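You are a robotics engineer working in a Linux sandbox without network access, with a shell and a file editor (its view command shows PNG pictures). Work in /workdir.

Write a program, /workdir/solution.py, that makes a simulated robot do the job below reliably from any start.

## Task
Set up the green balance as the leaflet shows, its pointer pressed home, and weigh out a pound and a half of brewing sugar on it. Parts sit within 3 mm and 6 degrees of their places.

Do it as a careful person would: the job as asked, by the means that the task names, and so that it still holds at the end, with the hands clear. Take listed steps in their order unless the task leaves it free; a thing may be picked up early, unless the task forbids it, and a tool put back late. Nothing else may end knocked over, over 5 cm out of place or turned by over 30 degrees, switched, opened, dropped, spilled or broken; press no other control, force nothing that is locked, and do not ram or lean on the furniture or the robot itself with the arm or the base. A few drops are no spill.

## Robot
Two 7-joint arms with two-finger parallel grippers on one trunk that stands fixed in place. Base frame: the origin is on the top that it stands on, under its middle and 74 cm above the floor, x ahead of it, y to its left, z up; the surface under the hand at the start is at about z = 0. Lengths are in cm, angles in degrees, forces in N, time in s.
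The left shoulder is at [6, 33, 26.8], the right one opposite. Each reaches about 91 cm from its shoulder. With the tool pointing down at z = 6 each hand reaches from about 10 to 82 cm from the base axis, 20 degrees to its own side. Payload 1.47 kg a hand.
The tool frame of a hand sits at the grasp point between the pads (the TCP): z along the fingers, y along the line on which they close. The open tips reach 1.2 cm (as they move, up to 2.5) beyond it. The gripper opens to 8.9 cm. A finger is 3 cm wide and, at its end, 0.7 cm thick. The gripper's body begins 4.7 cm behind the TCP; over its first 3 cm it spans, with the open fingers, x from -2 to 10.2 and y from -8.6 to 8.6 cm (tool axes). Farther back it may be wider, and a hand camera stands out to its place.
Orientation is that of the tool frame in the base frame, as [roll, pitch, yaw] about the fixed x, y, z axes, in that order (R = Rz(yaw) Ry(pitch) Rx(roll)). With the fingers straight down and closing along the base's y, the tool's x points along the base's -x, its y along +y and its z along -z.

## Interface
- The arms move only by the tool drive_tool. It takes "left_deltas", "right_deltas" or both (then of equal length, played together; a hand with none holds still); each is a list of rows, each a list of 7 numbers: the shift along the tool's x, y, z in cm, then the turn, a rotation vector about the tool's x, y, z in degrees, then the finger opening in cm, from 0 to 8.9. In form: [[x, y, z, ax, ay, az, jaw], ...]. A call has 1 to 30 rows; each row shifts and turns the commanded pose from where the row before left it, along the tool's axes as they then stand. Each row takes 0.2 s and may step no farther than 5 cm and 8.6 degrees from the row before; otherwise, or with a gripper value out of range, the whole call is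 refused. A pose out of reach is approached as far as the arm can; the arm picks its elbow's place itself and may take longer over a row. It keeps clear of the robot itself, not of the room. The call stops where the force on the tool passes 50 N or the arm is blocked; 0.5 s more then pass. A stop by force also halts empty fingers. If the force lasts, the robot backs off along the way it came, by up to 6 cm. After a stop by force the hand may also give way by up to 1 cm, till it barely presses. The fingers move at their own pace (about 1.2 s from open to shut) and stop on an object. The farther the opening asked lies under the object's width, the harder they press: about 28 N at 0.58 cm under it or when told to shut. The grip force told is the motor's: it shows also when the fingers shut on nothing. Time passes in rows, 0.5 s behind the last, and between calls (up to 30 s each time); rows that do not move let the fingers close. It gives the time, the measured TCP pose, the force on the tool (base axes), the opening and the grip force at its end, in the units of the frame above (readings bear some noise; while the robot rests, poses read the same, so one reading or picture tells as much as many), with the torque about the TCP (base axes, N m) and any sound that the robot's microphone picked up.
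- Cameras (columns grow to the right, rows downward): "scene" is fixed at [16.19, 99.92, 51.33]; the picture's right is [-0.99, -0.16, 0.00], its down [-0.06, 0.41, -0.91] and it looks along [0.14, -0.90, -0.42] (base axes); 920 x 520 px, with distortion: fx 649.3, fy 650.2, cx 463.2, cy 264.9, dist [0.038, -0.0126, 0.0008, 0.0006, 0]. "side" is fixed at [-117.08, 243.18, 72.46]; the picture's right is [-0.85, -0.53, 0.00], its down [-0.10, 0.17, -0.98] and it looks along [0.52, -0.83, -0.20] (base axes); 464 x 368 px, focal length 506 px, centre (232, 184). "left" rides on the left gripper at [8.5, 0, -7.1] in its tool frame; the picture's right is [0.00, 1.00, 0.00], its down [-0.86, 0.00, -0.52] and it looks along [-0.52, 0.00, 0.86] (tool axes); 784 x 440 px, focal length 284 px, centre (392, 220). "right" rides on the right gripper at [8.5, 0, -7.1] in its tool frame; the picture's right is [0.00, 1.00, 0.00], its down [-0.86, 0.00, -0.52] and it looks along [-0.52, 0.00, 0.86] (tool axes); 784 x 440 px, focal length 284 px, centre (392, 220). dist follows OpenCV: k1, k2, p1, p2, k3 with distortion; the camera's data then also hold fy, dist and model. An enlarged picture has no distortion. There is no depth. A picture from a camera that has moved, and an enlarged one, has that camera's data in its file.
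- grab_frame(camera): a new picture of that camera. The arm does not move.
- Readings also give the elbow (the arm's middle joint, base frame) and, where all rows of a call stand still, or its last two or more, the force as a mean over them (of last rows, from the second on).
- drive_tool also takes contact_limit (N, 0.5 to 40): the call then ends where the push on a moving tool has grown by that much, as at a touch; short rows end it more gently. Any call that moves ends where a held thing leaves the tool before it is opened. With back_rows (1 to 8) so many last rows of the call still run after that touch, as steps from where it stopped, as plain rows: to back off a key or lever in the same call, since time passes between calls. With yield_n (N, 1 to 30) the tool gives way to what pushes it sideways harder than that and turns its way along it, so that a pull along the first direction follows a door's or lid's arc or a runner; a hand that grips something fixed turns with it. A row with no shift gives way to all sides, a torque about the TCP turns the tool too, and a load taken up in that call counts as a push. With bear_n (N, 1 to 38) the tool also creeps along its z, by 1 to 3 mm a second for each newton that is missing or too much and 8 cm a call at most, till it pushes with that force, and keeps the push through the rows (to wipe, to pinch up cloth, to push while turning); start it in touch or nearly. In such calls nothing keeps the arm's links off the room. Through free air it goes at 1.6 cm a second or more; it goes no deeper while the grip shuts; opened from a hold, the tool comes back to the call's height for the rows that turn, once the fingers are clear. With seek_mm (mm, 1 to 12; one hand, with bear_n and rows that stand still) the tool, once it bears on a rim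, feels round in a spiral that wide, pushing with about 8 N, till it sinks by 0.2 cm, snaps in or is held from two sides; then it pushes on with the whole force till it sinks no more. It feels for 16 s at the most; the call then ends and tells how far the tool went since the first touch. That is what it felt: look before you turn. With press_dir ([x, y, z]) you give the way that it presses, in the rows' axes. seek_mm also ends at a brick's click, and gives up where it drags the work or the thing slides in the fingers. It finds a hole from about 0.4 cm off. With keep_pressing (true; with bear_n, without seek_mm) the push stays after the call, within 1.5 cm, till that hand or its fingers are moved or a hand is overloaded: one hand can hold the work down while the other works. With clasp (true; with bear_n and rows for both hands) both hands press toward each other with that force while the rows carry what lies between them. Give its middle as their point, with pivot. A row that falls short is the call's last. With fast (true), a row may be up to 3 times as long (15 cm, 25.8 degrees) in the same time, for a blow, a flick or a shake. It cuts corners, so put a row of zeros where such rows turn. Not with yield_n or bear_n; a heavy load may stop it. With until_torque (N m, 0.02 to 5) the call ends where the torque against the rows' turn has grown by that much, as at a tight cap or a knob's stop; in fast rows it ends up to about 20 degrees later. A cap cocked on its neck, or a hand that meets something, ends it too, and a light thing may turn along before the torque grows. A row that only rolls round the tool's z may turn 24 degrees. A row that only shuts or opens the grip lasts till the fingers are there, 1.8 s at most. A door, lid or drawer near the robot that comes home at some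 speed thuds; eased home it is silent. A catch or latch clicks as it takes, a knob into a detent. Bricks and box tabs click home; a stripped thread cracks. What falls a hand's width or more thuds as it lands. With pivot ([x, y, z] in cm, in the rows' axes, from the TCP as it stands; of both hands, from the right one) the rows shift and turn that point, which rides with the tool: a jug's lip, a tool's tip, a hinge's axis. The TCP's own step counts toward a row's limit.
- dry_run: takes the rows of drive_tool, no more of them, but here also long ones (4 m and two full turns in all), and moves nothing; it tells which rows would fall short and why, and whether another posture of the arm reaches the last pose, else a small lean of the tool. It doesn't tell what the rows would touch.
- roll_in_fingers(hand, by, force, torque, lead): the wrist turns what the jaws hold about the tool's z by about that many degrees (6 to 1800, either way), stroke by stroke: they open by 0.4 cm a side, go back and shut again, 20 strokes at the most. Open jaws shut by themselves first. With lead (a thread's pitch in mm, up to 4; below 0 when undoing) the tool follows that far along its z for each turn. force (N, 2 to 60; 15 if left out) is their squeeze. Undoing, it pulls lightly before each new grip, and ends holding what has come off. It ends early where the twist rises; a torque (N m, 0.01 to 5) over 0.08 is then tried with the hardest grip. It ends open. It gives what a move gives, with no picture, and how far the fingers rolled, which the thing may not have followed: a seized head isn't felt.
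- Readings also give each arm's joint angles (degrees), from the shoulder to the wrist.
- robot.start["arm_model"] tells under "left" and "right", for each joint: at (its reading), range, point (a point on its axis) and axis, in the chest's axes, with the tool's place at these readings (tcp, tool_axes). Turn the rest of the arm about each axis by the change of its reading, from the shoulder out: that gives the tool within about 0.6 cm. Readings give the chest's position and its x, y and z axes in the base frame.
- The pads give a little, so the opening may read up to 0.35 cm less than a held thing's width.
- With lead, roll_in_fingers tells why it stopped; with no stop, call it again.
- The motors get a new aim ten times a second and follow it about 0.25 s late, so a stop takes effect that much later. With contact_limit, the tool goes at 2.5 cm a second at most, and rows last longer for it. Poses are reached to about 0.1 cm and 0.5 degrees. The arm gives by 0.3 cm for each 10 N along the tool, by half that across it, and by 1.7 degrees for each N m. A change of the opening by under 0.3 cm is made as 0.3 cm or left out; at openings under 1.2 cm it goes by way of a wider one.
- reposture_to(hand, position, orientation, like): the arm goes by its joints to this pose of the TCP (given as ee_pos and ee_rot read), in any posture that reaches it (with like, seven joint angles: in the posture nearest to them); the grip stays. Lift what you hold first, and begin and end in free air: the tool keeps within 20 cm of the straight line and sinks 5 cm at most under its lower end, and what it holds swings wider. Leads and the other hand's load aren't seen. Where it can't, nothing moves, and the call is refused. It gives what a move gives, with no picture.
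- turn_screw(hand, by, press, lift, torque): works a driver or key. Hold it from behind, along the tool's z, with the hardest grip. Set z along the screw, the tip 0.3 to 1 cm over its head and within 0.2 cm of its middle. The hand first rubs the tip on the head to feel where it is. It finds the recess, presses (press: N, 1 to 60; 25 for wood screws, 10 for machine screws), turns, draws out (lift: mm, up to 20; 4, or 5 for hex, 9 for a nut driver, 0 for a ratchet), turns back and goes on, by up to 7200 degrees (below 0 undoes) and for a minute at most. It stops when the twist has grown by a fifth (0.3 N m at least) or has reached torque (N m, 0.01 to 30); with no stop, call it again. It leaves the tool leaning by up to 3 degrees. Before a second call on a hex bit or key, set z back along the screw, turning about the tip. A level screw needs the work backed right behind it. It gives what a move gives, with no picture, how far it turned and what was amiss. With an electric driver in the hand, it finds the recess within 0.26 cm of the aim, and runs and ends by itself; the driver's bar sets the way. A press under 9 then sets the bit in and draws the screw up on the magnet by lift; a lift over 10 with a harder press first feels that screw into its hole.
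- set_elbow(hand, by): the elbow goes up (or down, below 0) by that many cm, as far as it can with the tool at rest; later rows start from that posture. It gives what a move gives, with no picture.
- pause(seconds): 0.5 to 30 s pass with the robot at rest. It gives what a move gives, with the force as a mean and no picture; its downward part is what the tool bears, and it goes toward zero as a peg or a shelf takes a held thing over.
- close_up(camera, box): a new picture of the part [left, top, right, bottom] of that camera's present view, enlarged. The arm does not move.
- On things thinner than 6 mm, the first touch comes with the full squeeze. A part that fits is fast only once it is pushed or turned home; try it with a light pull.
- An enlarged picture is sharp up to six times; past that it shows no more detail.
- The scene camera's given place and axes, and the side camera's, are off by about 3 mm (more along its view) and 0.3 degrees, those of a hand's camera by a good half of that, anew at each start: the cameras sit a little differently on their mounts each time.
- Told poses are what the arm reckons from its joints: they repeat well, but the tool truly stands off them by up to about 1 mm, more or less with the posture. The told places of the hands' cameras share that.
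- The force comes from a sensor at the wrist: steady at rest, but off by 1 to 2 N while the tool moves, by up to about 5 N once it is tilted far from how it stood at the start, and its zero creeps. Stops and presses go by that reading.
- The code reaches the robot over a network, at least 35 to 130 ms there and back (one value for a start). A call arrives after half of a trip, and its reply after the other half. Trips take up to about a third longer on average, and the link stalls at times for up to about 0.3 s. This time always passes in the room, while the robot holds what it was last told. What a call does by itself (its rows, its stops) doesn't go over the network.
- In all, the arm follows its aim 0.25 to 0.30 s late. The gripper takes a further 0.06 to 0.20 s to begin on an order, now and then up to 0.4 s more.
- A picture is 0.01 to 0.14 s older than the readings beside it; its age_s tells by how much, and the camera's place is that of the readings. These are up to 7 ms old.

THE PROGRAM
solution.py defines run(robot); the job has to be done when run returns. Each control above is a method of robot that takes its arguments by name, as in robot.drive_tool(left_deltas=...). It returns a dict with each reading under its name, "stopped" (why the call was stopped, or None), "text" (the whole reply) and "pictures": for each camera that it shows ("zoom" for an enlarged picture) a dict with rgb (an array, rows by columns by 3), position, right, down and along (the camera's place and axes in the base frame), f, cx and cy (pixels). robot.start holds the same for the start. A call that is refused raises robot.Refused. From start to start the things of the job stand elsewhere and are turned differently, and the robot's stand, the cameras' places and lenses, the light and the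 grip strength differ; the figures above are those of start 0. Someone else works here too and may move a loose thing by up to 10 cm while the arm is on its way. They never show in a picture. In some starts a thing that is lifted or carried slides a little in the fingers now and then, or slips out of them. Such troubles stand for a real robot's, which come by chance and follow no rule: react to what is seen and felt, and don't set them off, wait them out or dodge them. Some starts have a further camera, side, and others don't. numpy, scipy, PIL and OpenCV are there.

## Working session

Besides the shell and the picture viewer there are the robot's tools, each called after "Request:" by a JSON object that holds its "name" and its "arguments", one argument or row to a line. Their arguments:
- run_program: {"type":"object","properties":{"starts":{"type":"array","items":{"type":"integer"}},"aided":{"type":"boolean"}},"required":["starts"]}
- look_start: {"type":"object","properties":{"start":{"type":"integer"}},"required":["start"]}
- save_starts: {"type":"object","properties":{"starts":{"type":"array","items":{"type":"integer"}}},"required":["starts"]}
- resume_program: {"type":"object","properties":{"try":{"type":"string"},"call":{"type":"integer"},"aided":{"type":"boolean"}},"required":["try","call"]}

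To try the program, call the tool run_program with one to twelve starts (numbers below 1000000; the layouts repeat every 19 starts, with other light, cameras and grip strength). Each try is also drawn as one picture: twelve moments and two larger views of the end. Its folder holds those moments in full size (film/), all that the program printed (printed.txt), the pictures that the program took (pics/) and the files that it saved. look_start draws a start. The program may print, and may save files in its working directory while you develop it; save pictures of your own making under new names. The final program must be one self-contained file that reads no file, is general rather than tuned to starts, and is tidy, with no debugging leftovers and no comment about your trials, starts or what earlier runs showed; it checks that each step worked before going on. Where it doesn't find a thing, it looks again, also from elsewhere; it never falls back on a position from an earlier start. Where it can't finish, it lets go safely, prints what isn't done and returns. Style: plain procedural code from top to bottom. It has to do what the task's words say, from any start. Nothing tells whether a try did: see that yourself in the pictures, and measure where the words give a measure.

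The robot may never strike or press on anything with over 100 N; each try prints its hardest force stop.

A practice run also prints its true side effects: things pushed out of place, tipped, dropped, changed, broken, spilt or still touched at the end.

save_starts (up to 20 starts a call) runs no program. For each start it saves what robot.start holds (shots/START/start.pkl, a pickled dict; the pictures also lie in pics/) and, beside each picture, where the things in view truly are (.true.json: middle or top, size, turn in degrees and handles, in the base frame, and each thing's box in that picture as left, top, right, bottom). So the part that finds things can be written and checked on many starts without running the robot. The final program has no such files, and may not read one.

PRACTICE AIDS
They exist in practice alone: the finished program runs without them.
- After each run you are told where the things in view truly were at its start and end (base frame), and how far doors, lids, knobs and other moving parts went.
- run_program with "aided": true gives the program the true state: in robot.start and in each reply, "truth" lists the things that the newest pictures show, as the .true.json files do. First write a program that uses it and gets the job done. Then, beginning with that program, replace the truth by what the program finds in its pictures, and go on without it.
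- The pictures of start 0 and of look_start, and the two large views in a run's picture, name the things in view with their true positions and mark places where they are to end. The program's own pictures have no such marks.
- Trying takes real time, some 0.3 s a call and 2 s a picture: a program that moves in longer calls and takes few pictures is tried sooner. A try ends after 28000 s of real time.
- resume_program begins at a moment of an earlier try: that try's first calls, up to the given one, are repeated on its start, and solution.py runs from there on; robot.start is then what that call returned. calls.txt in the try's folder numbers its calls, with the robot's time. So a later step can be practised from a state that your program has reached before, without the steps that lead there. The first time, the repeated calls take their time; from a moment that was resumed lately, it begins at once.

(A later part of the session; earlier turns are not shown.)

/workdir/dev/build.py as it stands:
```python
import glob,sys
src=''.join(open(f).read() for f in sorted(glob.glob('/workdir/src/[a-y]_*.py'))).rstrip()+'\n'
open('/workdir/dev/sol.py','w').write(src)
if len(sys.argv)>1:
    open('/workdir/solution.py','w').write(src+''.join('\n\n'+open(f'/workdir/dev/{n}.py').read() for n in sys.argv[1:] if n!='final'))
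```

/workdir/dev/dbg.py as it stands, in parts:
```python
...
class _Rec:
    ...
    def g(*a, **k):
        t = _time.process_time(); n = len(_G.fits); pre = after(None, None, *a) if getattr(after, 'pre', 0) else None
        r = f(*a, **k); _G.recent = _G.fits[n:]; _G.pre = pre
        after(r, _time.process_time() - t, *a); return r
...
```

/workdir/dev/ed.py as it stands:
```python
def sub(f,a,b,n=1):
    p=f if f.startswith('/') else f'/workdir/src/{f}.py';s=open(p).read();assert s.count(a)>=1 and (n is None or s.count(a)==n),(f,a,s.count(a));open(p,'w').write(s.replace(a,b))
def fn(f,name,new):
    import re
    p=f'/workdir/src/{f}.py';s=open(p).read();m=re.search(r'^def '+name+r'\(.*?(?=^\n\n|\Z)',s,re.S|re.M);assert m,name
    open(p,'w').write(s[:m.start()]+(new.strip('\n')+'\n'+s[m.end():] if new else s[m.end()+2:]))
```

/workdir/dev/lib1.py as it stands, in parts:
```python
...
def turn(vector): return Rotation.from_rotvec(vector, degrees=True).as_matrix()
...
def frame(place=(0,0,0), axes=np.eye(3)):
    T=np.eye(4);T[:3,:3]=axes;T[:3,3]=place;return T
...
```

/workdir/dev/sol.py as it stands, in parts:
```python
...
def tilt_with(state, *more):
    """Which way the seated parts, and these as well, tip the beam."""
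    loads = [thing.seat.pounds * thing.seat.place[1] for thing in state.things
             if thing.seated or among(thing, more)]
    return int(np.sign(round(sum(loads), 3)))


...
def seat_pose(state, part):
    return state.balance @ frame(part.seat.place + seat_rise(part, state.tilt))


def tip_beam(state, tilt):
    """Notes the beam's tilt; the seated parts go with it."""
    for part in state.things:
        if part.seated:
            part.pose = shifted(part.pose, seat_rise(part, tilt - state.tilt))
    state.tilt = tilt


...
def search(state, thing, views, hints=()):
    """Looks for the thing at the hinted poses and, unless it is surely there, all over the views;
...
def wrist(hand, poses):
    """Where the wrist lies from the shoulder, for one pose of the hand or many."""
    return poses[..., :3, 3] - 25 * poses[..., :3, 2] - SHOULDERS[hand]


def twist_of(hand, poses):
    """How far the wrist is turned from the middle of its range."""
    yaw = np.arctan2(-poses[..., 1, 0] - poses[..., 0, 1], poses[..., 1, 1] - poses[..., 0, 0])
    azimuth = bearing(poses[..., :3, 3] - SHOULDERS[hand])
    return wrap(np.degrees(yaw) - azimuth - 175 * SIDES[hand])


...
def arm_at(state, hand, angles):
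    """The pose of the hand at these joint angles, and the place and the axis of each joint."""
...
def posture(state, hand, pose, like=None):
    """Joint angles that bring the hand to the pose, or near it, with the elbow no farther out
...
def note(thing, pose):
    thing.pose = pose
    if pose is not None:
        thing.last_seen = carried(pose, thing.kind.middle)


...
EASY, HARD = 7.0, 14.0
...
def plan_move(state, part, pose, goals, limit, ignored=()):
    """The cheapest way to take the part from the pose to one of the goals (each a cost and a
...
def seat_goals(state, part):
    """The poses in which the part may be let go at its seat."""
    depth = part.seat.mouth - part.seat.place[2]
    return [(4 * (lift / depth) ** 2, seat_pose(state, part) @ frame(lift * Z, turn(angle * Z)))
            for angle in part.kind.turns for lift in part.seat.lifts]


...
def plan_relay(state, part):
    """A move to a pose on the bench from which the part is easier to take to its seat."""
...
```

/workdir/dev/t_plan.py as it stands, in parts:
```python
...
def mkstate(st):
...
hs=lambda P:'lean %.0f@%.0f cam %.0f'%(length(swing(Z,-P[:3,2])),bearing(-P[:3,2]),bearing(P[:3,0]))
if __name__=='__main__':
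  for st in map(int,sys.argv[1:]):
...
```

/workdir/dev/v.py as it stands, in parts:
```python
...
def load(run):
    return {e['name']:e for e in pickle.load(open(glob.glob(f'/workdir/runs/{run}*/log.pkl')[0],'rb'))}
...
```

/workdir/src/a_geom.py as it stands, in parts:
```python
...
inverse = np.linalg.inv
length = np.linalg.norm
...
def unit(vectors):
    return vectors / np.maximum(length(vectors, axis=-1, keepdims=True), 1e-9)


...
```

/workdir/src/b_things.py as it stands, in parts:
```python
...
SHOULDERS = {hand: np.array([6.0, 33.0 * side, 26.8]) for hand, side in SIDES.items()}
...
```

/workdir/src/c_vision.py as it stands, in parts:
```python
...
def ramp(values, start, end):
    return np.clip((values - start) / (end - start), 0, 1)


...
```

```bash
cd /workdir; echo "--- 129"; awk '/== scale plate/,/== pan True/' runs/020_start129/log.txt | grep -v "^\[[0-9]*\]     \|dry:" | cut -c1-260 | head -60
```

```text
--- 129
[121] == scale plate True tries 1 t=197
[131]  search pointer [48.81  9.85  1.63] tilt 90 yaw -47 sup [0.84 0.6 ] err [ 0.01 -0.15  0.03] true tilt 89 yaw -138.0 0s
[140]  plan pointer 5s left cost 10.5 w 0.5 open 2.7 pick [49.53  9.09  3.96] lean 20@-47 cam 133 place [28.24 10.48 11.4 ] lean 70@165 cam 165 goal [30.49  9.88  7.55] in [0. 0. 4.] up [0. 0. 4.]
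[141]  plan pointer 0s left cost 1.6 w 0.5 open 2.7 pick [49.57  9.05  3.71] lean 0@-137 cam -47 place [49.57  9.05 23.71] lean 0@-137 cam -47 goal [46.89 11.89 21.63] in [0. 0. 4.] up [0. 0. 4.]
[142]  plan pointer 2s left cost 5.4 w 0.5 open 2.7 pick [48.88  9.77  4.24] lean 20@133 cam -47 place [52.33 49.91  3.34] lean 20@-0 cam -180 goal [55.24 49.91  0.73] in [0. 0. 4.] up [0. 0. 4.]
[143]  plan pointer 4s left cost 6.7 w 1.4 open 3.6 pick [52.61 49.91  2.69] lean 60@-180 cam -0 place [28.6  10.38 10.78] lean 30@165 cam 165 goal [30.49  9.88  8.15] in [0. 0. 4.] up [0. 0. 4.]
[155]  pick True 0.77 [-0.16 -0.08  0.  ] w 0.48 26.4
[164]  hold 0.00 0.00 0.66 0.66 0.18 0.67 0.14 0.67 0.16 0.66 shift [ 0.1   0.08 -0.14] [-0.3  1.4  1. ] err [-0.08 -0.19  0.13] true tilt 89 yaw 88.0
[167]  lower short 0.07 of 0.60 F [-1.2, 1.0, 1.7] off [0.04 0.04]
[190]  search pointer [52.57 49.96  0.73] tilt 90 yaw 178 sup [0.91 0.76] err [-0.03 -0.14  0.03] true tilt 89 yaw 87.0 0s
[192]  plan pointer 4s left cost 6.2 w 0.5 open 2.7 pick [51.6  49.99  3.06] lean 40@178 cam -2 place [28.24 10.47 11.33] lean 50@165 cam 165 goal [30.49  9.88  7.55] in [0. 0. 4.] up [0. 0. 4.]
[211]  pick True 0.76 [-0.04 -0.16  0.  ] w 0.41 25.4
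[221] REFUSED reposture_to left [29.49  3.93 16.76] it found no way there; nothing moved
[223] REFUSED reposture_to left [27.53  5.62 16.74] it found no way there; nothing moved
[225] REFUSED reposture_to left [27.97  8.61 16.63] it found no way there; nothing moved
[227] REFUSED reposture_to left [28.53  9.99 14.61] it found no way there; nothing moved
[231]  hold 0.52 0.43 0.75 0.75 0.44 0.74 0.27 0.74 0.12 0.16 shift [-0.21  0.03 -0.06] [ 0.1 -0.  -0. ] err [-0.03 -0.12  0.06] true tilt 1 yaw -168.0
[234]    STOP left [28.09, 10.64, 12.07] F [3.3, -1.1, 0.6] w 0.41 row 8 (left changed by as much as was asked; the  
[234]  lower short 0.94 of 1.05 F [3.3, -1.1, 0.6] off [-0.03 -0.09]
[238]    STOP left [28.34, 10.65, 12.08] F [2.9, -1.4, 0.5] w 0.41 row 8 (left changed by as much as was asked; the  
[238]  lower short 0.95 of 1.05 F [2.9, -1.4, 0.5] off [ 0.08 -0.08]
[242]    STOP left [28.24, 10.81, 11.09] F [2.3, -1.3, 1.1] w 0.41 row 17 (left changed by as much as was asked; th  
[242]  lower short -0.04 of 1.05 F [2.3, -1.3, 1.1] off [ 0.05 -0.04]
[245] REFUSED reposture_to left [28.68 10.48 17.9 ] it found no way there; nothing moved
[248] REFUSED reposture_to left [28.4  10.63 21.91] it found no way there; nothing moved
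[263]  seat_error pointer 0.30 0.49 0.45 0.63 0.68 0.68 [0.02 0.03 0.15] [30.51  9.91 10.3 ] tilt 0 yaw -0 err [ 0.01 -0.09  0.1 ] true tilt 0 yaw -167.0
[277] == press True
[277] == pointer True tries 2 t=453
[292]  search weight dish [26.93 42.44  1.75] tilt 0 yaw 69 sup [0.71 0.66] err [-0.07 -0.26 -0.05] true tilt 0 yaw 114.0 6s
[294]  plan weight dish 1s left cost 0.4 w 0.6 open 2.8 pick [29.45 45.94  3.98] lean 0@-21 cam 144 place [34.79 19.88 12.68] lean 0@-95 cam 90 goal [30.48 19.88  9.6 ] in [0. 0. 4.] up [0. 0. 4.]
[309]  pick True 0.63 [ 0.03 -0.07  0.  ] w 0.56 27.7
[316]  hold 0.42 0.49 0.60 0.60 0.60 0.60 0.30 0.43 0.29 0.44 shift [-0.04 -0.   -0.08] [0.6 0.1 0. ] err [-0.09 -0.26 -0.08] true tilt 1 yaw 61.0
[320]  lower short -0.07 of 5.10 F [-1.7, -1.2, -2.1] off [ 0. -0.]
[335]  seat_error weight dis 0.14 0.33 0.36 0.52 0.73 0.72 [0.03 0.03 0.03] [30.51 19.9   9.08] tilt 0 yaw -1 err [-0.09 -0.1  -0.02] true tilt 0 yaw 62.0
[335] == weight dish True tries 1 t=552
[349]  search pan [18.39 -2.96  2.36] tilt 8 yaw 82 sup [0.   0.65] err [-0.01 -0.16  0.16] true tilt 9 yaw -8.0 11s
[351]  plan pan 0s right cost 2.1 w 7.4 open 8.9 pick [17.68 -6.64  3.74] lean 14@-129 cam 84 place [26.82 -0.13 12.64] lean 10@-180 cam 0 goal [30.5  -0.12  9.6 ] in [0. 0. 4.] up [-2.  0.  1.]
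[366]  pick True 0.65 [-0.07  0.01  0.  ] w 7.41 19.1
[367] REFUSED reposture_to right [15.41 -6.03  5.9 ] it found no way there; nothing moved
[369] REFUSED reposture_to right [15.31 -6.27  8.29] it found no way there; nothing moved
[371] REFUSED reposture_to right [15.15 -6.39 10.28] it found no way there; nothing moved
[373] REFUSED reposture_to right [15.1  -6.42 12.23] it found no way there; nothing moved
[375] REFUSED reposture_to right [15.1  -6.42 14.19] it found no way there; nothing moved
[377]    RSTOP right [15.14, -6.84, 14.64] stopped (right hand): the arm was blocked (forearm on something outside); the commanded pose is now the measured one None
[377]  put_down FAILED
[378]    RSTOP right [15.37, -6.13, 15.35] stopped (right hand): the arm was blocked (forearm on something outside); the commanded pose is now the measured one None
[379]    STOP right [15.37, -6.21, 12.51] F [-0.5, -1.0, 0.3] w 7.41 row 12 (right changed by as much as was asked; t  
[382]    STOP right [15.33, -6.3, 18.21] F [-0.2, -0.4, 0.3] w 8.88 row 1 (right the arm was blocked (forearm on som  
[399] == REVIEW tilt 1 0.28 0.30 0.32 0.41 0.50 [True, True, True, False, False, False, False, False, False] [8.1]
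[412]  search pan [18.14 -1.84  1.88] tilt 8 yaw -96 sup [0.   0.57] err [-0.06 -0.14 -0.32] true tilt 9 yaw -7.0 11s
[421]  search pan [18.13 -1.78  2.05] tilt 7 yaw -96 sup [0.   0.59] err [-0.07 -0.08 -0.15] true tilt 9 yaw -7.0 11s
[429]  search pan [18.19 -1.83  2.28] tilt 7 yaw 84 sup [0.   0.64] err [-0.01 -0.13  0.08] true tilt 9 yaw -7.0 11s
[431]  plan pan 0s right cost 2.7 w 0.4 open 2.6 pick [21.   -5.73  4.84] lean 7@-174 cam 84 place [27.01 -3.63 13.37] lean 0@-1 cam 0 goal [30.5  -0.12  9.6 ] in [0. 0. 4.] up [-2.  0.  1.]
[447]  pick True 0.66 [0.01 0.   0.  ] w 0.28 25.0
[460]  hold 0.34 0.25 0.40 0.75 0.75 0.75 0.74 0.74 0.74 0.74 shift [-0.08 -0.04  1.14] [-1.2 -0.8  0. ] err [ 0.14 -0.08 -0.08] true tilt 2 yaw -90.0
[463]  lower short 0.01 of 2.00 F [0.1, -0.3, 0.2] off [0.03 0.02]
[478]  seat_error pan 0.34 0.26 0.31 0.56 0.63 0.64 [-0.06  0.05  0.1 ] [30.44 -0.07 10.5 ] tilt 2 yaw 0 err [ 0.04 -0.17  0.1 ] true tilt 0 yaw -90.0
[478] == pan True tries 2 t=799
```

```bash
cd /workdir; sed -n '350,385p' runs/020_start129/calls.txt | cut -c1-200; grep "arm " runs/020_start129/log.txt | tail -2; grep -l "blocked" runs/*/log.txt; grep -h "blocked" runs/*/log.txt | cut -c1-170 | head -20; grep -n "REFUSED" runs/017_start110/log.txt | cut -c1-120; grep "plan pan" runs/*_start{110,91,72,53,34}/log.txt | cut -c1-230
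```

```text
350 591.1 s reposture_to
351 592.5 s reposture_to
352 593.6 s reposture_to
353 594.6 s reposture_to
354 599.1 s drive_tool
355 599.2 s close_up
356 601.3 s drive_tool
357 604.6 s drive_tool
358 606.5 s drive_tool
359 608.0 s drive_tool
360 610.6 s drive_tool
361 612.7 s drive_tool
362 614.9 s drive_tool
363 617.1 s drive_tool
364 619.1 s drive_tool
365 621.2 s drive_tool
366 622.3 s reposture_to
367 624.5 s reposture_to
368 627.5 s drive_tool
369 629.2 s drive_tool
370 632.7 s drive_tool
371 633.8 s drive_tool
372 635.1 s reposture_to
373 636.2 s reposture_to
374 637.3 s reposture_to
375 638.2 s reposture_to
376 639.4 s reposture_to
377 641.5 s reposture_to
378 642.6 s reposture_to
379 644.8 s reposture_to
380 646.8 s reposture_to
381 646.9 s close_up
382 647.9 s reposture_to
383 649.8 s reposture_to
384 651.0 s reposture_to
385 652.0 s reposture_to
[751] arm left [ -23   25   33  -91  -86  -64   56 -102    6 -169] [ 27  50  57  56  36  55 181 124 109 157]
[751] arm right [ -21  -47   39  -16  -72  -14   52  -11    4 -161] [ 23 -22  57  69  26  71 177  58 119  73]
runs/011_start43/log.txt
runs/013_start53/log.txt
runs/015_start72/log.txt
runs/020_start129/log.txt
[120]    STOP right [39.1, -25.47, 27.28] F [-0.2, -0.3, 0.1] w 8.88 row 13 (right the arm was blocked (forearm on so  
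[123]    STOP right [39.41, -25.92, 27.65] F [-0.4, 0.3, -0.5] w 8.88 row 3 (right the arm was blocked (forearm on som  
[126]    STOP right [39.31, -27.11, 27.68] F [-0.7, -1.3, -1.6] w 8.88 row 3 (right the arm was blocked (forearm on som  
[138]    STOP right [39.47, -27.44, 27.92] F [-0.9, 0.5, -0.3] w 8.88 row 2 (right the arm was blocked (forearm on som  
[142]    STOP right [38.97, -28.18, 27.61] F [-0.8, 0.4, -0.5] w 8.88 row 3 (right the arm was blocked (forearm on som  
[145]    STOP right [38.63, -29.13, 27.5] F [-0.6, 0.0, -0.2] w 8.88 row 3 (right the arm was blocked (forearm on som  
[149]    STOP right [38.5, -29.17, 27.31] F [-0.4, 0.3, -0.7] w 8.88 row 2 (right the arm was blocked (forearm on som  
[151]    STOP right [38.13, -29.94, 27.11] F [-0.4, 0.6, -0.3] w 8.88 row 3 (right the arm was blocked (forearm on som  
[177]    STOP right [37.71, -30.89, 26.8] F [-0.9, -0.4, -0.4] w 8.88 row 4 (right the arm was blocked (forearm on som  
[184]    STOP right [37.44, -30.96, 26.92] F [-0.5, 0.3, -0.1] w 8.88 row 3 (right the arm was blocked (forearm on som  
[187]    STOP right [37.32, -31.72, 26.95] F [-0.8, 0.3, -0.1] w 8.88 row 4 (right the arm was blocked (forearm on som  
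[660]    STOP right [14.08, -8.64, 15.78] F [-0.5, 0.2, -1.8] w 7.41 row 8 (right the arm was blocked (forearm on som  
[498]    STOP right [14.07, -10.18, 15.63] F [0.0, -0.3, -2.7] w 7.43 row 8 (right the arm was blocked (forearm on som  
[377]    RSTOP right [15.14, -6.84, 14.64] stopped (right hand): the arm was blocked (forearm on something outside); the commanded pose is now the measured one None
[378]    RSTOP right [15.37, -6.13, 15.35] stopped (right hand): the arm was blocked (forearm on something outside); the commanded pose is now the measured one None
[382]    STOP right [15.33, -6.3, 18.21] F [-0.2, -0.4, 0.3] w 8.88 row 1 (right the arm was blocked (forearm on som  
159:[644] REFUSED reposture_to right [15.44 -6.09  6.26] it found no way there; nothing moved
160:[646] REFUSED reposture_to right [15.34 -6.23  8.37] it found no way there; nothing moved
161:[648] REFUSED reposture_to right [15.24 -6.31 10.29] it found no way there; nothing moved
162:[650] REFUSED reposture_to right [15.21 -6.33 12.18] it found no way there; nothing moved
runs/017_start110/log.txt:[627]  plan pan 0s right cost 2.0 w 7.4 open 8.9 pick [17.81 -6.49  3.84] lean 13@-126 cam 83 place [26.98  0.01 12.64] lean 10@180 cam -0 goal [30.67  0.01  9.6 ] in [0. 0. 4.] up [-2.  0.  1.]
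runs/015_start72/log.txt:[483]  plan pan 1s right cost 2.3 w 7.4 open 8.9 pick [17.76 -6.46  3.87] lean 7@-174 cam 82 place [27.15 -0.14 12.65] lean 0@9 cam 0 goal [30.65 -0.14  9.6 ] in [0. 0. 4.] up [-4. -4.  1.]
runs/012_start53/log.txt:[456]  plan pan 0s right cost 1.6 w 7.4 open 8.9 pick [18.37 -3.17  4.43] lean 14@-131 cam 83 place [30.59 -0.06 13.13] lean 10@-180 cam 0 goal [30.86 -0.06  9.6 ] in [0. 0. 4.] up [-4. -4.  1.]
runs/012_start53/log.txt:[492]  plan pan 4s right cost 6.2 w 0.4 open 2.6 pick [11.69  6.68  4.35] lean 9@69 cam 59 place [34.67  3.45 13.35] lean 10@0 cam 0 goal [30.86 -0.06  9.6 ] in [0. 0. 4.] up [ 4. -4.  1.]
runs/012_start53/log.txt:[508]  plan pan 4s right cost 5.9 w 0.4 open 2.6 pick [11.71  6.68  4.4 ] lean 9@67 cam 59 place [34.67  3.45 13.35] lean 10@0 cam 0 goal [30.86 -0.06  9.6 ] in [0. 0. 4.] up [ 4. -4.  1.]
runs/012_start53/log.txt:[524]  plan pan 4s right cost 5.7 w 7.4 open 8.9 pick [14.83  5.08  4.11] lean 19@62 cam 59 place [34.9  -0.05 13.06] lean 20@0 cam 0 goal [30.86 -0.06  9.6 ] in [0. 0. 4.] up [ 5. -0.  1.]
runs/013_start53/log.txt:[645]  plan pan 0s right cost 2.3 w 7.4 open 8.9 pick [17.94 -6.37  3.85] lean 8@-175 cam 82 place [27.34 -0.07 12.65] lean 0@29 cam -0 goal [30.84 -0.07  9.6 ] in [0. 0. 4.] up [-4. -4.  1.]grep: runs/*_start34/log.txt: No such file or directory
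```

View /workdir/runs/020_start129/film.png

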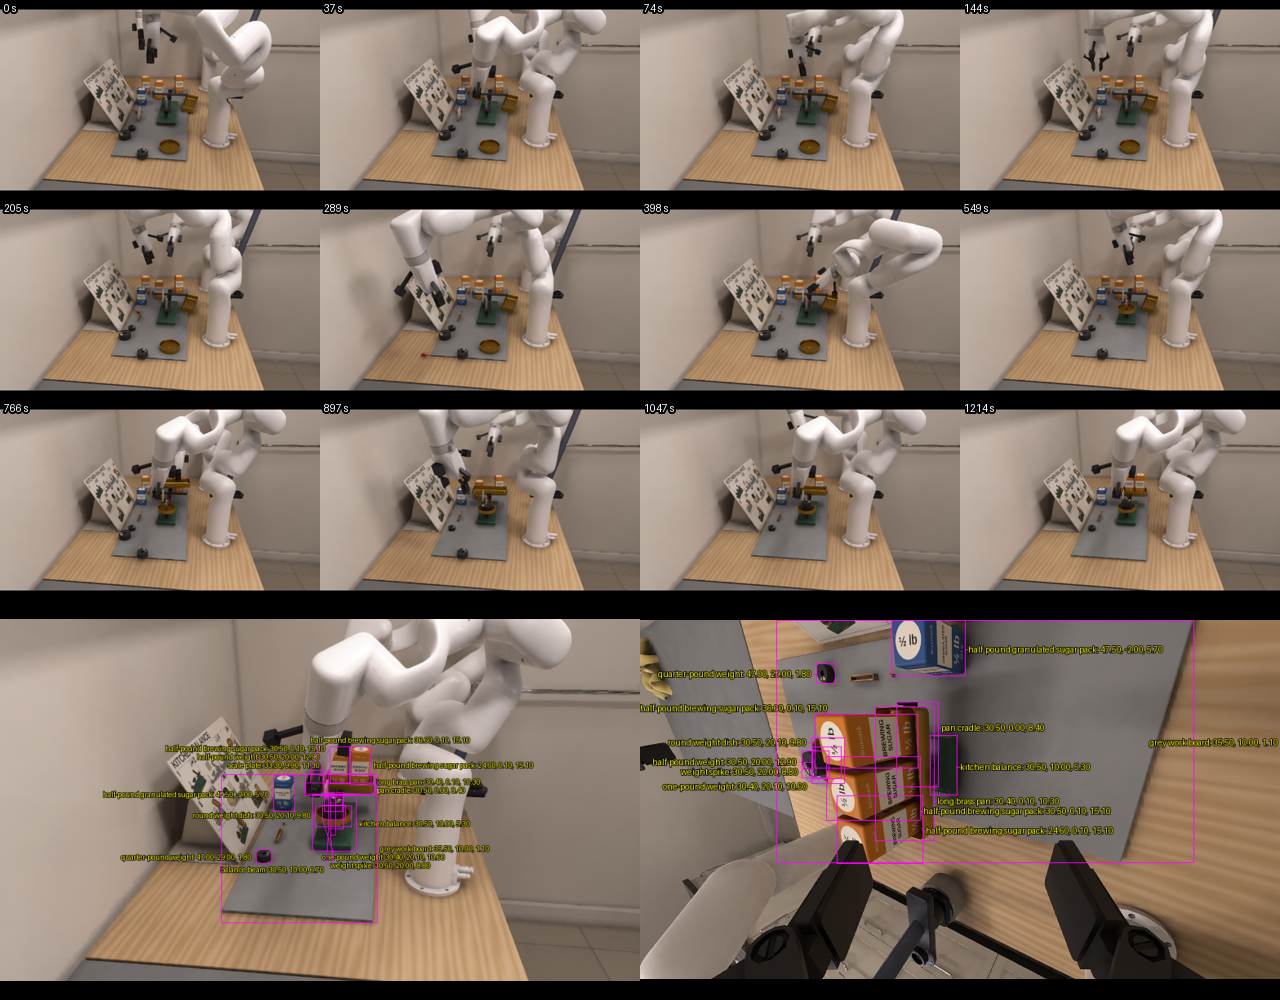

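```bash
cd /workdir/dev; cat > t_fold.py <<'EOF'
from t_plan import *
import re
S=mkstate(15)
def mk(p,lean,az,cam):
    z=-(turn(az*Z)@turn(lean*Y)@Z);h=turn(cam*Z)@X;x=unit(h-Z*(h@z)/z[2]);return frame(p,np.c_[x,np.cross(z,x),z])
def rep(tag,h,P):
    q=posture(S,h,P);a=arm_at(S,h,q);w=wrist(h,P)
    return '%s %s q %s wrist %s hor %.0f d %.0f j5 %s j6 %s'%(tag,h[0],q.round().astype(int),(w+SHOULDERS[h]).round(),length(w[:2]),length(w),a.places[4].round(),a.places[5].round()),q
if __name__=='__main__':
  for z in (3.7,6,10,14.2): print(rep('pan','right',mk([15.3 if z>4 else 17.7,-6.3,z],14,-129,84))[0])
  print(rep('pan ok','right',mk([19,-5.7,10],7,-174,84))[0])
  for p in ([29.5,3.9,16.8],[28.5,10,14.6],[28.4,10.6,21.9]): print(rep('ptr','left',mk(p,50,165,165))[0])
  rows=[]
  for f in sorted(glob.glob('/workdir/runs/0[12][670]_*/log.txt')):
    L=open(f).read().split('\n');last=None
    for i,l in enumerate(L):
        m=re.search(r'plan (.{3}).* (left|right) cost (\S+).* pick \[(.*?)\] lean (\d+)@(\S+) cam (\S+) place \[(.*?)\] lean (\d+)@(\S+) cam (\S+)',l)
        if m and i+1<len(L) and 'plan' not in L[i+1] and '/010' not in f:
            rest=[]
            for k in L[i+1:]:
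                if ' plan ' in k: break
                rest.append(k)
            ref=sum('REFUSED' in k for k in rest);g=m.groups()
            for tag,o in (('pick',3),('place',7)):
                P=mk(np.array(g[o].split(),float),*map(float,g[o+1:o+4]));t,q=rep(tag,g[1],P)
                if q[3]>163: rows.append((q[3],f.split('/')[-2][9:],g[0],g[2],'REF%d'%ref if ref else '',t[:80]))
  for r in sorted(rows)[::-1][:25]: print(*r[1:])
EOF
python t_fold.py; grep -B2 -A1 REFUSED ../runs/020_start116/log.txt | cut -c1-220; python -c "
import pickle;print(pickle.load(open('start.pkl','rb'))['arm_model']['right']['range'])"
```

```text
pan r q [ 55 -13  11 175 -14   4  -4] wrist [ 14. -11.  28.] hor 23 d 23 j5 [ 13. -18.  26.] j6 [ 13. -18.  26.]
pan r q [ 29 -30  61 171  55  23 -45] wrist [ 11. -11.  30.] hor 23 d 23 j5 [  6. -15.  28.] j6 [  6. -15.  28.]
pan r q [ 12 -85  73 168  79  77 -60] wrist [ 11. -11.  34.] hor 23 d 24 j5 [  5. -14.  33.] j6 [  5. -14.  33.]
pan r q [ 11 -85  62 165  68  80 -59] wrist [ 11. -11.  38.] hor 23 d 25 j5 [  5. -14.  37.] j6 [  5. -14.  37.]
pan ok r q [ 24 -31  49 162  27  40 -35] wrist [16. -6. 35.] hor 29 d 30 j5 [ 11. -11.  34.] j6 [ 11. -11.  34.]
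ptr l q [ 12 -44  52 170 -37   6 -93] wrist [11.  9. 33.] hor 25 d 25 j5 [13. 16. 33.] j6 [13. 16. 33.]
ptr l q [  14  -63   88  176   75   15 -167] wrist [10. 15. 31.] hor 18 d 19 j5 [ 6. 17. 25.] j6 [ 6. 17. 25.]
ptr l q [  13  -93   71  173   63   47 -170] wrist [10. 16. 38.] hor 18 d 21 j5 [ 6. 17. 33.] j6 [ 6. 17. 33.]
99 wei 0.6  pick l q [  8 -27   2 176  -8  39 148] wrist [29. 28. 29.] hor 23 d 23 j5 [21. 3
96 wei 0.6  pick l q [ -6 -27  -3 176 -11  41 152] wrist [28. 35. 29.] hor 22 d 23 j5 [21. 3
88 wei 0.4  pick l q [ -4 -23   0 176   0  27  67] wrist [29. 35. 29.] hor 23 d 23 j5 [22. 3
86 wei 0.4  pick l q [ 22 -24  22 176  19  28  93] wrist [24. 19. 29.] hor 23 d 23 j5 [18. 2
86 pan 2.1  pick r q [  15  -30   18  176   20   44 -166] wrist [ 26. -23.  29.] hor 22 d 22
86 one 1.1  pick l q [ 10 -25   3 176 -16  46 152] wrist [27. 27. 27.] hor 22 d 22 j5 [21. 3
84 wei 0.4  pick l q [ 20 -25  20 176  17  29  86] wrist [25. 20. 29.] hor 22 d 23 j5 [18. 2
84 pan 2.0  pick r q [ 12 -26   7 176   6  31  13] wrist [ 27. -26.  29.] hor 22 d 22 j5 [ 2
83 wei 0.8  pick l q [  20  -32   37  176   31   43 -155] wrist [21. 17. 29.] hor 22 d 22 j5
83 pan 1.3  pick r q [  17  -27   17  176   23   40 -155] wrist [ 26. -23.  29.] hor 22 d 22
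81 wei 0.6  pick l q [  10  -26    5  176   22   34 -119] wrist [28. 29. 29.] hor 22 d 22 j5
80 wei 0.6  pick l q [   7  -26    2  176   19   34 -122] wrist [29. 31. 29.] hor 23 d 23 j5
79 wei 0.4  pick l q [ 16 -23  10 176   9  28 133] wrist [27. 24. 29.] hor 23 d 23 j5 [20. 2
78 wei 0.6  pick l q [-20 -27  -7 176 -19  38 136] wrist [27. 41. 29.] hor 22 d 22 j5 [20. 4
130 wei 0.4  pick l q [ 20 -23  15 176  13  28 115] wrist [26. 21. 29.] hor 23 d 23 j5 [19. 2
129 poi 6.7  place l q [  20  -34   43  176    7   10 -139] wrist [17. 14. 32.] hor 22 d 23 j
129 poi 6.2 REF6 place l q [  2 -51  55 176 -78  -7 -55] wrist [10. 15. 27.] hor 18 d 18 j5 [14. 
129 pan 2.1 REF5 pick r q [ 56 -13  10 176 -14   4  -4] wrist [ 14. -11.  28.] hor 23 d 23 j5 [ 1
128 wei 0.9  pick l q [ 17 -26  16 176 -16  42 133] wrist [24. 20. 28.] hor 22 d 22 j5 [19. 2
124 wei 0.4  pick l q [ 22 -25  22 176  19  29  96] wrist [24. 19. 29.] hor 23 d 23 j5 [18. 2
124 pan 2.1  pick r q [  15  -30   19  176   21   45 -165] wrist [ 26. -23.  29.] hor 22 d 22
124 one 1.2  pick l q [ 18 -25  17 176  -7  46 149] wrist [24. 20. 27.] hor 22 d 22 j5 [19. 2
124 one 1.2  pick l q [  9 -25   2 176 -15  47 156] wrist [28. 28. 27.] hor 22 d 22 j5 [22. 3
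122 wei 0.4  pick l q [ 20 -24  18 176  16  29  93] wrist [25. 21. 29.] hor 23 d 23 j5 [18. 2
119 wei 0.6  pick l q [ 15 -26  13 176  -7  33 115] wrist [26. 22. 29.] hor 23 d 23 j5 [20. 2
[189]  plan pointer 1s left cost 4.7 w 0.5 open 2.7 pick [49.91 42.25  2.65] lean 60@180 cam -0 place [23.6  10.12 12.07] lean 30@-180 cam -180 goal [25.52 10.12  7.55] in [0. 0. 4.] up [0. 0. 4.]
[211]  pick True 0.75 [-0.07 -0.03  0.  ] w 0.38 25.9
[226] REFUSED reposture_to left [23.6  10.03 15.52] it found no way there; nothing moved
[229]  hold 0.50 0.49 0.71 0.71 0.71 0.70 0.23 0.70 0.08 0.14 shift [-0.09  0.   -0.03] [-0.  -1.1 -0. ] err [-0.01  0.08  0.07] true tilt 2 yaw -156.0
[[-175.0, 175.0], [-116.0, 118.0], [-175.0, 175.0], [-3.0, 181.0], [-175.0, 175.0], [-95.0, 178.0], [-175.0, 175.0]]
```

```bash
cd /workdir/dev; cat > e_tmp.py <<'EOF'
from ed import *
fn('g_plan','strain','''
def strain(hand, poses):
    """How awkward each pose is for the arm: leaning, folded, near the trunk, far out or twisted."""
    lean = np.degrees(np.arccos(np.clip(-poses[..., 2, 2], -1, 1)))
    out = wrist(hand, poses)
    return ((lean / 45) ** 2 + HARD * (lean > 75) + 0.5 * ramp(poses[..., 2, 0], 0, -0.5)
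            + 4 * ramp(length(out[..., :2], axis=-1), 22, 12) + 3 * ramp(out[..., 0], 12, 5)
            + 4 * ramp(length(out, axis=-1), 56, 68)
            + 3 * ramp(np.abs(twist_of(hand, poses)), 145, 178))
''')
EOF
cat > t_pp.py <<'EOF'
from t_plan import *
d=lambda p:p and '%s %.1f w%.1f %s>%s wx %.0f,%.0f'%(p.hand[0],p.cost,p.width,hs(p.pick)[5:].split(' c')[0],hs(p.goal@inverse(p.hold))[5:].split(' c')[0],wrist(p.hand,p.pick)[0],wrist(p.hand,p.goal@inverse(p.hold))[0])
for st in map(int,sys.argv[1:]):
    S=mkstate(st);o=[st]
    for th in S.things[:4]:
        if th.name in('pointer','pan') and th.pose is not None:
            p=plan_move(S,th,th.pose,seat_goals(S,th),HARD)
            if th.name=='pointer' or not p or p.cost>2.2: o+=[th.name[:3],d(p)]
            if not p or p.cost>EASY:
                q=plan_relay(S,th);o+=['| relay',d(q),q and d(plan_move(S,th,q.goal,seat_goals(S,th),HARD))]
        th.seated=True;note(th,seat_pose(S,th));tip_beam(S,tilt_with(S))
    print(*o,flush=True)
EOF
python e_tmp.py; python build.py; (timeout 560 python t_pp.py 0 1 2 3 4 5 6 7 8 9 > p1.txt 2>&1 &) ; timeout 560 python t_pp.py 10 11 12 13 14 15 16 17 18 > p2.txt 2>&1; sleep 25; cat p1.txt p2.txt
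```

```text
0 poi None | relay None None
1 poi None | relay r 9.5 w0.5 28@-168>28@-2 wx 23,53 r 5.1 w0.5 50@135>40@135 wx 26,12
2 poi None | relay l 0.0 w1.4 0@-81>0@-90 wx 28,47 l 5.6 w0.5 60@-180>30@-120 wx 21,12
3 poi l 7.4 w0.5 30@-125>60@-105 wx 31,13 | relay l 2.2 w0.5 0@30>0@-180 wx 38,41 l 5.6 w0.5 60@90>30@-120 wx 41,12
4 poi l 6.5 w0.5 30@-137>60@-120 wx 35,13
5 poi None | relay r 4.0 w5.6 0@-128>0@-90 wx 42,52 r 6.7 w0.5 30@-180>60@-105 wx 39,18
10 poi None | relay r 1.2 w1.4 20@136>20@-45 wx 27,53 r 5.9 w0.5 40@135>50@-105 wx 34,14
11 poi l 6.1 w0.5 40@5>50@-120 wx 52,14
12 poi l 8.4 w0.5 20@20>70@-105 wx 53,18 | relay l 0.6 w1.4 0@11>0@-90 wx 42,52 l 5.2 w0.5 50@-180>40@-135 wx 29,12
13 poi r 6.6 w0.5 30@125>60@-105 wx 36,18
14 poi l 5.6 w0.5 50@74>40@-135 wx 48,12
15 poi l 6.9 w0.5 30@-146>60@-105 wx 32,18 pan r 2.8 w0.4 10@-98>10@180 wx 15,16
16 poi None | relay None None
17 poi None | relay l 1.5 w1.4 10@8>10@-0 wx 41,56 l 5.2 w0.5 50@-180>40@-135 wx 29,12
18 poi r 7.1 w0.5 22@84>70@-110 wx 35,16 | relay r 3.3 w0.5 14@65>14@135 wx 37,45 r 6.7 w0.5 30@-180>60@-105 wx 37,18
```

```bash
cd /workdir/dev; sleep 30; tail -4 p1.txt; echo "--- 117"; awk '/== scale plate/,/== pointer True/' ../runs/020_start117/log.txt | grep -v "STOP\|^\[[0-9]*\]     " | cut -c1-215 | sed 's/ of 1.05//' | head -48
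```

```text
6 poi None | relay r 2.0 w1.4 0@149>0@-0 wx 35,53 r 5.7 w0.5 40@-90>50@-105 wx 53,19 pan r 2.5 w0.4 10@-0>10@-0 wx 26,26
7 poi l 5.4 w0.5 50@107>40@-135 wx 27,12
8 poi l 5.3 w0.5 50@103>40@-135 wx 32,12 pan r 2.6 w0.4 10@-0>10@-0 wx 26,26
9 poi r 5.2 w0.5 30@111>60@-105 wx 27,13
--- 117
[126] == scale plate True tries 1 t=195
[135]  search pointer [44.72  3.09  1.63] tilt 90 yaw -34 sup [0.84 0.6 ] err [0.12 0.09 0.03] true tilt 89 yaw -126.0 0s
[142]    dry: right hand would fall short: row 14, 15, 16 (row 14: the arm would meet the other arm; short by 1.3 cm and 13.0 degrees; no clear 
[143]  plan pointer 2s right cost 8.4 w 0.5 open 2.7 pick [45.09  2.31  4.14] lean 31@-51 cam 152 place [23.5   1.54 11.1 ] lean 60@145 cam 145 goal [25.59  0.08  7.55] in [0. 0. 4.] up [0. 0. 4.]
[144]  plan pointer 0s left cost 1.5 w 0.5 open 2.7 pick [45.32  2.68  3.84] lean 10@146 cam -34 place [45.32  2.68 23.84] lean 10@146 cam -34 goal [42.39  4.65 21.63] in [0. 0. 4.] up [0. 0. 4.]
[145]  plan pointer 0s left cost 3.4 w 1.4 open 3.6 pick [43.84  3.67  3.75] lean 0@-124 cam -34 place [48.62 40.1   2.85] lean 0@-90 cam 180 goal [50.37 40.1   0.73] in [0. 0. 4.] up [0. 0. 4.]
[146]  plan pointer 3s left cost 6.9 w 1.4 open 3.6 pick [47.74 40.1   2.69] lean 60@-180 cam -0 place [23.9   1.06 10.78] lean 30@150 cam 150 goal [25.59  0.08  8.15] in [0. 0. 4.] up [0. 0. 4.]
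[160]  pick True 0.76 [-0.08  0.12  0.  ] w 1.37 16.3
[169]  hold 0.00 0.00 0.78 0.79 0.47 0.74 0.31 0.69 0.24 0.61 shift [-0.03 -0.02 -0.13] [-0.   2.4 -0.2] err [0.16 0.2  0.13] true tilt 89 yaw 87.0
[172]  lower short 0.16 of 0.60 F [0.4, -0.1, 0.6] off [0.08 0.02]
[190]  search pointer [47.75 40.06  0.73] tilt 90 yaw 177 sup [0.92 0.78] err [ 0.25  0.16 -0.27] true tilt 84 yaw 74.0 0s
[192]  plan pointer 4s left cost 6.7 w 1.4 open 3.6 pick [47.92 40.05  2.69] lean 60@177 cam -3 place [23.9   1.06 10.78] lean 30@150 cam 150 goal [25.59  0.08  8.15] in [0. 0. 4.] up [0. 0. 4.]
[216]  pick True 0.79 [-0.18  0.12  0.  ] w 1.37 16.3
[232]  hold 0.49 0.48 0.78 0.78 0.52 0.78 0.31 0.74 0.20 0.22 shift [ 0.25 -0.14 -0.31] [-0.3 -5.1  0.1] err [0.14 0.18 0.02] true tilt 6 yaw 173.0
[235]  lower short 0.41 of 0.45 F [0.7, -0.1, 0.5] off [-0.01 -0.02]
[239]  lower short 0.49 of 0.45 F [0.8, 0.1, 0.5] off [-0.   -0.01]
[243]  lower short 0.39 of 0.45 F [0.4, -0.2, 0.5] off [ 0.02 -0.05]
[247]  lower short 0.35 of 0.45 F [1.6, -0.1, 0.5] off [-0.01  0.  ]
[251]  lower short 0.37 of 0.45 F [0.9, 0.4, 0.7] off [0.05 0.03]
[255]  lower short 0.54 of 0.45 F [0.7, 0.0, 1.1] off [-0.03 -0.07]
[259]  lower short 0.50 of 0.45 F [0.2, 0.4, 0.9] off [0.09 0.02]
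[262]  hold 0.47 0.45 0.79 0.79 0.78 0.79 0.45 0.79 0.25 0.25 shift [-0.08 -0.02 -0.03] [-0.   1.4 -0. ] err [0.14 0.11 0.17] true tilt 1 yaw 172.0
[265]  lower short 0.40 of 0.45 F [0.7, 0.2, 1.0] off [-0.02 -0.03]
[269]  lower short 0.56 of 0.45 F [0.9, 0.1, 1.3] off [-0.04 -0.07]
[273]  lower short 0.50 of 0.45 F [0.4, -0.1, 0.7] off [-0.07 -0.03]
[277]  lower short 0.41 of 0.45 F [0.9, -1.4, 1.8] off [-0.05 -0.01]
[281]  lower short 0.32 of 0.45 F [1.1, -0.7, 0.3] off [ 0.15 -0.04]
[285]  lower short 0.57 of 0.45 F [0.4, -0.4, 0.9] off [-0.02 -0.05]
[289]  lower short 0.59 of 0.45 F [0.6, 0.0, 1.1] off [-0.05 -0.02]
[293]  lower short 0.57 of 0.45 F [0.4, 0.0, 1.1] off [-0.06 -0.03]
[297]  lower short 0.60 of 0.45 F [0.8, -0.2, 0.9] off [-0.01 -0.02]
[298]  put_down FAILED
[338] == REVIEW tilt 0 0.41 0.49 0.56 0.46 0.39 [True, False, False, False, False, False, False, False, False] [8.8]
[349]  search pointer [47.74 40.05  0.73] tilt 90 yaw 179 sup [0.99 0.8 ] err [ 0.24  0.15 -0.27] true tilt 84 yaw 74.0 1s
[360]  search pointer [47.74 40.05  0.73] tilt 90 yaw 179 sup [0.94 0.83] err [ 0.24  0.15 -0.27] true tilt 84 yaw 74.0 0s
[373]  search pointer [47.74 40.1   0.73] tilt 90 yaw 177 sup [0.94 0.79] err [ 0.24  0.2  -0.27] true tilt 84 yaw 74.0 0s
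[375]  plan pointer 4s left cost 8.2 w 0.5 open 2.7 pick [47.47 40.56  3.3 ] lean 22@151 cam 1 place [23.46  1.58 10.65] lean 70@145 cam 145 goal [25.59  0.08  7.55] in [0. 0. 4.] up [0. 0. 4.]
[376]  plan pointer 0s left cost 1.5 w 1.4 open 3.6 pick [49.68 39.99  3.05] lean 0@-93 cam -3 place [49.68 39.99 23.05] lean 0@-93 cam -3 goal [50.53 39.95 20.73] in [0. 0. 4.] up [0. 0. 4.]
[377]  plan pointer 0s left cost 0.0 w 1.4 open 3.6 pick [49.68 39.99  2.75] lean 0@-93 cam -3 place [49.52 40.1   2.75] lean 0@-90 cam -0 goal [50.37 40.1   0.73] in [0. 0. 4.] up [0. 0. 4.]
[377]  plan pointer 2s None
[378]  plan pointer 0s left cost 0.1 w 1.4 open 3.6 pick [49.68 39.99  2.75] lean 0@-93 cam -3 place [48.95 38.72  2.75] lean 0@-135 cam -45 goal [49.55 38.12  0.73] in [0. 0. 4.] up [0. 0. 4.]
[378]  plan pointer 4s None
[379]  plan pointer 0s left cost 0.1 w 1.4 open 3.6 pick [49.68 39.99  2.75] lean 0@-93 cam -3 place [48.95 41.47  2.75] lean 0@-45 cam 45 goal [49.55 42.08  0.73] in [0. 0. 4.] up [0. 0. 4.]
[379]  plan pointer 4s None
[380]  plan pointer 1s left cost 3.3 w 0.5 open 2.7 pick [47.47 40.56  3.3 ] lean 22@151 cam 1 place [48.02 40.39  3.3 ] lean 22@64 cam -86 goal [47.57 37.3   0.73] in [0. 0. 4.] up [0. 0. 4.]
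[381]  plan pointer 1s left cost 5.0 w 0.5 open 2.7 pick [47.57 42.36  2.89] lean 50@90 cam -90 place [24.07 -1.44 12.62] lean 40@-135 cam -135 goal [25.59  0.08  7.55] in [0. 0. 4.] up [0. 0. 4.]
[395]  pick True 0.72 [-0.2   0.11  0.  ] w 0.4 26.5
[402]  hold 0.00 0.00 0.64 0.64 0.58 0.58 0.36 0.52 0.28 0.47 shift [-0.06 -0.05 -0.13] [ 0.1 -5.  -0.1] err [0.05 0.31 0.03] true tilt 83 yaw -17.0
```

```bash
cd /workdir/dev; cat > t_sl.py <<'EOF'
from t_fold import *
rec={}
for f in sorted(glob.glob('/workdir/runs/0[12]*/log.txt')):
    run=f.split('/')[-2]
    if int(run[:3])<12: continue
    L=open(f).read().split('\n');plan=None;off=np.zeros(3)
    for i,l in enumerate(L):
        m=re.search(r'plan (.{3}).* (left|right) cost (\S+) w (\S+).* pick \[(.*?)\] lean (\d+)@(\S+) cam (\S+) place \[(.*?)\] lean (\d+)@(\S+) cam (\S+) goal \[(.*?)\]',l)
        if m: plan=m.groups();single='plan' not in L[i-1];n=0
        m=re.search(r'search.* err \[(.*?)\]',l)
        if m: off=np.array(m.group(1).split(),float)*[1,1,0]
        m=re.search(r' hold (.*) shift \[(.*?)\] \[(.*?)\] err \[(.*?)\]',l)
        if m and plan and single:
            sh,rot,err=(np.array(x.split(),float) for x in m.groups()[1:]);P=mk([0,0,0],*map(float,plan[9:12]));K=mk([0,0,0],*map(float,plan[5:8]))
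            true=sh-(err-off)@P[:3,:3]
            if length(true)>.5: print(run[1:3],run[9:],plan[0],'fit',sh.round(1),'true',true.round(1),'rot',rot[1],'g pick',-K[2,[0,2]].round(1),'place',-P[2,[0,2]].round(1))
        if 'lower short' in l: n+=1
        if plan and single and plan[0]=='poi' and ('FAILED' in l or 'seat_error' in l) and n:
            rec.setdefault((plan[3],plan[12].split()[2],plan[9]),[]).append('%d%s'%(n,'!' if 'FAILED' in l else ''));n=0
for k in sorted(rec): print(k,' '.join(rec[k]))
EOF
python t_sl.py
```

```text
12 39 sca fit [-0.2 -0.  -0.3] true [-0.   0.  -0.6] rot 1.6 g pick [-0.  1.] place [-0.  1.]
12 39 wei fit [-0.6  0.   0.3] true [-0.8 -0.2  0.8] rot -3.6 g pick [-0.3  0.9] place [-0.3  0.9]
12 50 wei fit [-1.  0.  1.] true [-0.9  0.2  0.7] rot -1.8 g pick [-0.3  0.9] place [-0.3  0.9]
12 52 wei fit [0. 0. 0.] true [-1.5 -0.7  1.9] rot -0.0 g pick [-0.3  1. ] place [-0.3  0.9]
12 56 sca fit [0.4 0.  0.2] true [0.1 0.  1.2] rot 2.0 g pick [-0.  1.] place [-0.  1.]
12 56 sca fit [-0.   0.   0.1] true [-0.4 -0.   1. ] rot -0.2 g pick [-0.  1.] place [-0.  1.]
12 56 sca fit [-0.   0.   0.1] true [-0.3  0.1  0.9] rot -0.6 g pick [-0.  1.] place [-0.  1.]
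12 56 sca fit [ 0.  -0.   0.1] true [-0.3 -0.   0.9] rot -2.2 g pick [-0.  1.] place [-0.  1.]
12 56 sca fit [ 0.2 -0.   0.3] true [-0.4 -0.   0.8] rot 4.3 g pick [-0.  1.] place [-0.  1.]
12 56 sca fit [-0.1  0.   0. ] true [-0.5  0.1  0.4] rot 0.4 g pick [-0.  1.] place [-0.  1.]
12 56 sca fit [-0.4 -0.   0.3] true [-0.4  0.   0.4] rot -3.9 g pick [-0.  1.] place [-0.  1.]
12 56 wei fit [-0.6  0.   0.5] true [-0.9  0.2  1. ] rot 3.0 g pick [-0.3  0.9] place [-0.3  0.9]
12 56 wei fit [ 0. -0. -0.] true [-0.3  0.4  0.7] rot -0.1 g pick [-0.3  0.9] place [-0.3  0.9]
12 56 wei fit [0. 0. 0.] true [-0.5  0.7  1.3] rot 0.0 g pick [-0.3  0.9] place [-0.3  0.9]
12 56 fir fit [0.  0.  0.9] true [-0.  -0.1  1.1] rot 0.5 g pick [-0.  1.] place [-0.  1.]
12 56 sec fit [0.1 0.  0.6] true [0.1 0.1 0.5] rot 0.1 g pick [-0.  1.] place [-0.  1.]
12 56 sec fit [-0.2 -0.   0.6] true [-0.1 -0.   0.6] rot -1.2 g pick [-0.  1.] place [-0.  1.]
13 54 poi fit [0. 0. 0.] true [-2.2  0.   0.7] rot 0.0 g pick [-0.5  0.9] place [0.9 0.5]
13 56 sca fit [-0.  0.  0.] true [ 28.9 -26.4   0.1] rot 1.3 g pick [-0.  1.] place [-0.  1.]
13 56 wei fit [0.2 0.  0.1] true [39.1  1.8 -0.1] rot -0.9 g pick [-0.  1.] place [-0.  1.]
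14 56 wei fit [0.  0.  0.7] true [0.1 0.1 0.6] rot 1.7 g pick [-0.  1.] place [-0.  1.]
14 56 thi fit [-0.  -0.   0.7] true [-0.  -0.   0.7] rot -0.3 g pick [-0.  1.] place [-0.  1.]
14 72 sca fit [ 0.2 -0.   0.2] true [-0.  -0.   0.6] rot -1.5 g pick [-0.  1.] place [-0.  1.]
16 79 thi fit [0.1 0.  1.5] true [ 0.1 -0.1  1.5] rot -0.9 g pick [-0.  1.] place [-0.  1.]
16 80 sec fit [-0.1 -0.1  0.6] true [-0.3 -0.   0.6] rot -0.6 g pick [-0.  1.] place [-0.  1.]
16 81 sca fit [0.2 0.  0.2] true [0.1 0.1 1. ] rot 2.1 g pick [-0.  1.] place [-0.  1.]
16 81 sca fit [-0.  -0.1  0.1] true [-0.2  0.   0.8] rot -0.6 g pick [-0.  1.] place [-0.  1.]
16 81 thi fit [0. 0. 0.] true [-0.1 -0.   3.4] rot -0.0 g pick [-0.  1.] place [-0.  1.]
16 81 thi fit [0. 0. 0.] true [ 0.3 -0.1  2.9] rot -0.0 g pick [-0.  1.] place [-0.  1.]
16 84 sca fit [ 0.3 -0.   0.1] true [-0.  -0.   1.3] rot 3.3 g pick [-0.  1.] place [-0.  1.]
16 84 sca fit [-0.  0.  0.] true [-0.4 -0.   1.1] rot 0.2 g pick [-0.  1.] place [-0.  1.]
17 110 pan fit [-0.2 -0.1  0.6] true [-0.2 -0.   0.6] rot -7.4 g pick [-0.2  1. ] place [-0.2  1. ]
17 110 fir fit [-0.1  0.   1.6] true [-0.1 -0.1  1.5] rot -0.2 g pick [-0.  1.] place [-0.  1.]
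20 114 poi fit [-0.1  0.2 -0.4] true [0.6 0.3 0. ] rot -1.7 g pick [0.5 0.9] place [-0.9  0.5]
20 116 fir fit [0. 0. 0.] true [ 1.4  0.  -0.1] rot -0.0 g pick [-0.  1.] place [-0.  1.]
20 120 sca fit [ 0.1 -0.   0.3] true [ 0.1 -0.1  0.5] rot -0.6 g pick [0. 1.] place [-0.  1.]
20 122 wei fit [0. 0. 0.] true [2.3 8.5 0.8] rot -0.0 g pick [-0.  1.] place [-0.  1.]
20 124 sca fit [0.  0.  0.6] true [-0.   0.1  0.7] rot -0.4 g pick [-0.  1.] place [-0.  1.]
20 129 pan fit [-0.1 -0.   1.1] true [-0.2  0.   1.1] rot -0.8 g pick [-0.  1.] place [-0.  1.]
('0.5', '7.55', '10') 3
('0.5', '7.55', '30') 16! 1 3 1 1
('0.5', '7.55', '40') 16! 4 1 1 4 4 6 3 5 1 1
('0.5', '7.55', '50') 6! 1 1 6! 1 1 3 6 4 1 1 1 1 5 3
('0.5', '7.55', '60') 2 1 1 1 1 5 1 2 1 3 1 1 2! 1 3
('0.5', '7.55', '70') 1 5 5 1 4 1 1 1 1 5
('1.4', '8.15', '30') 16!
```

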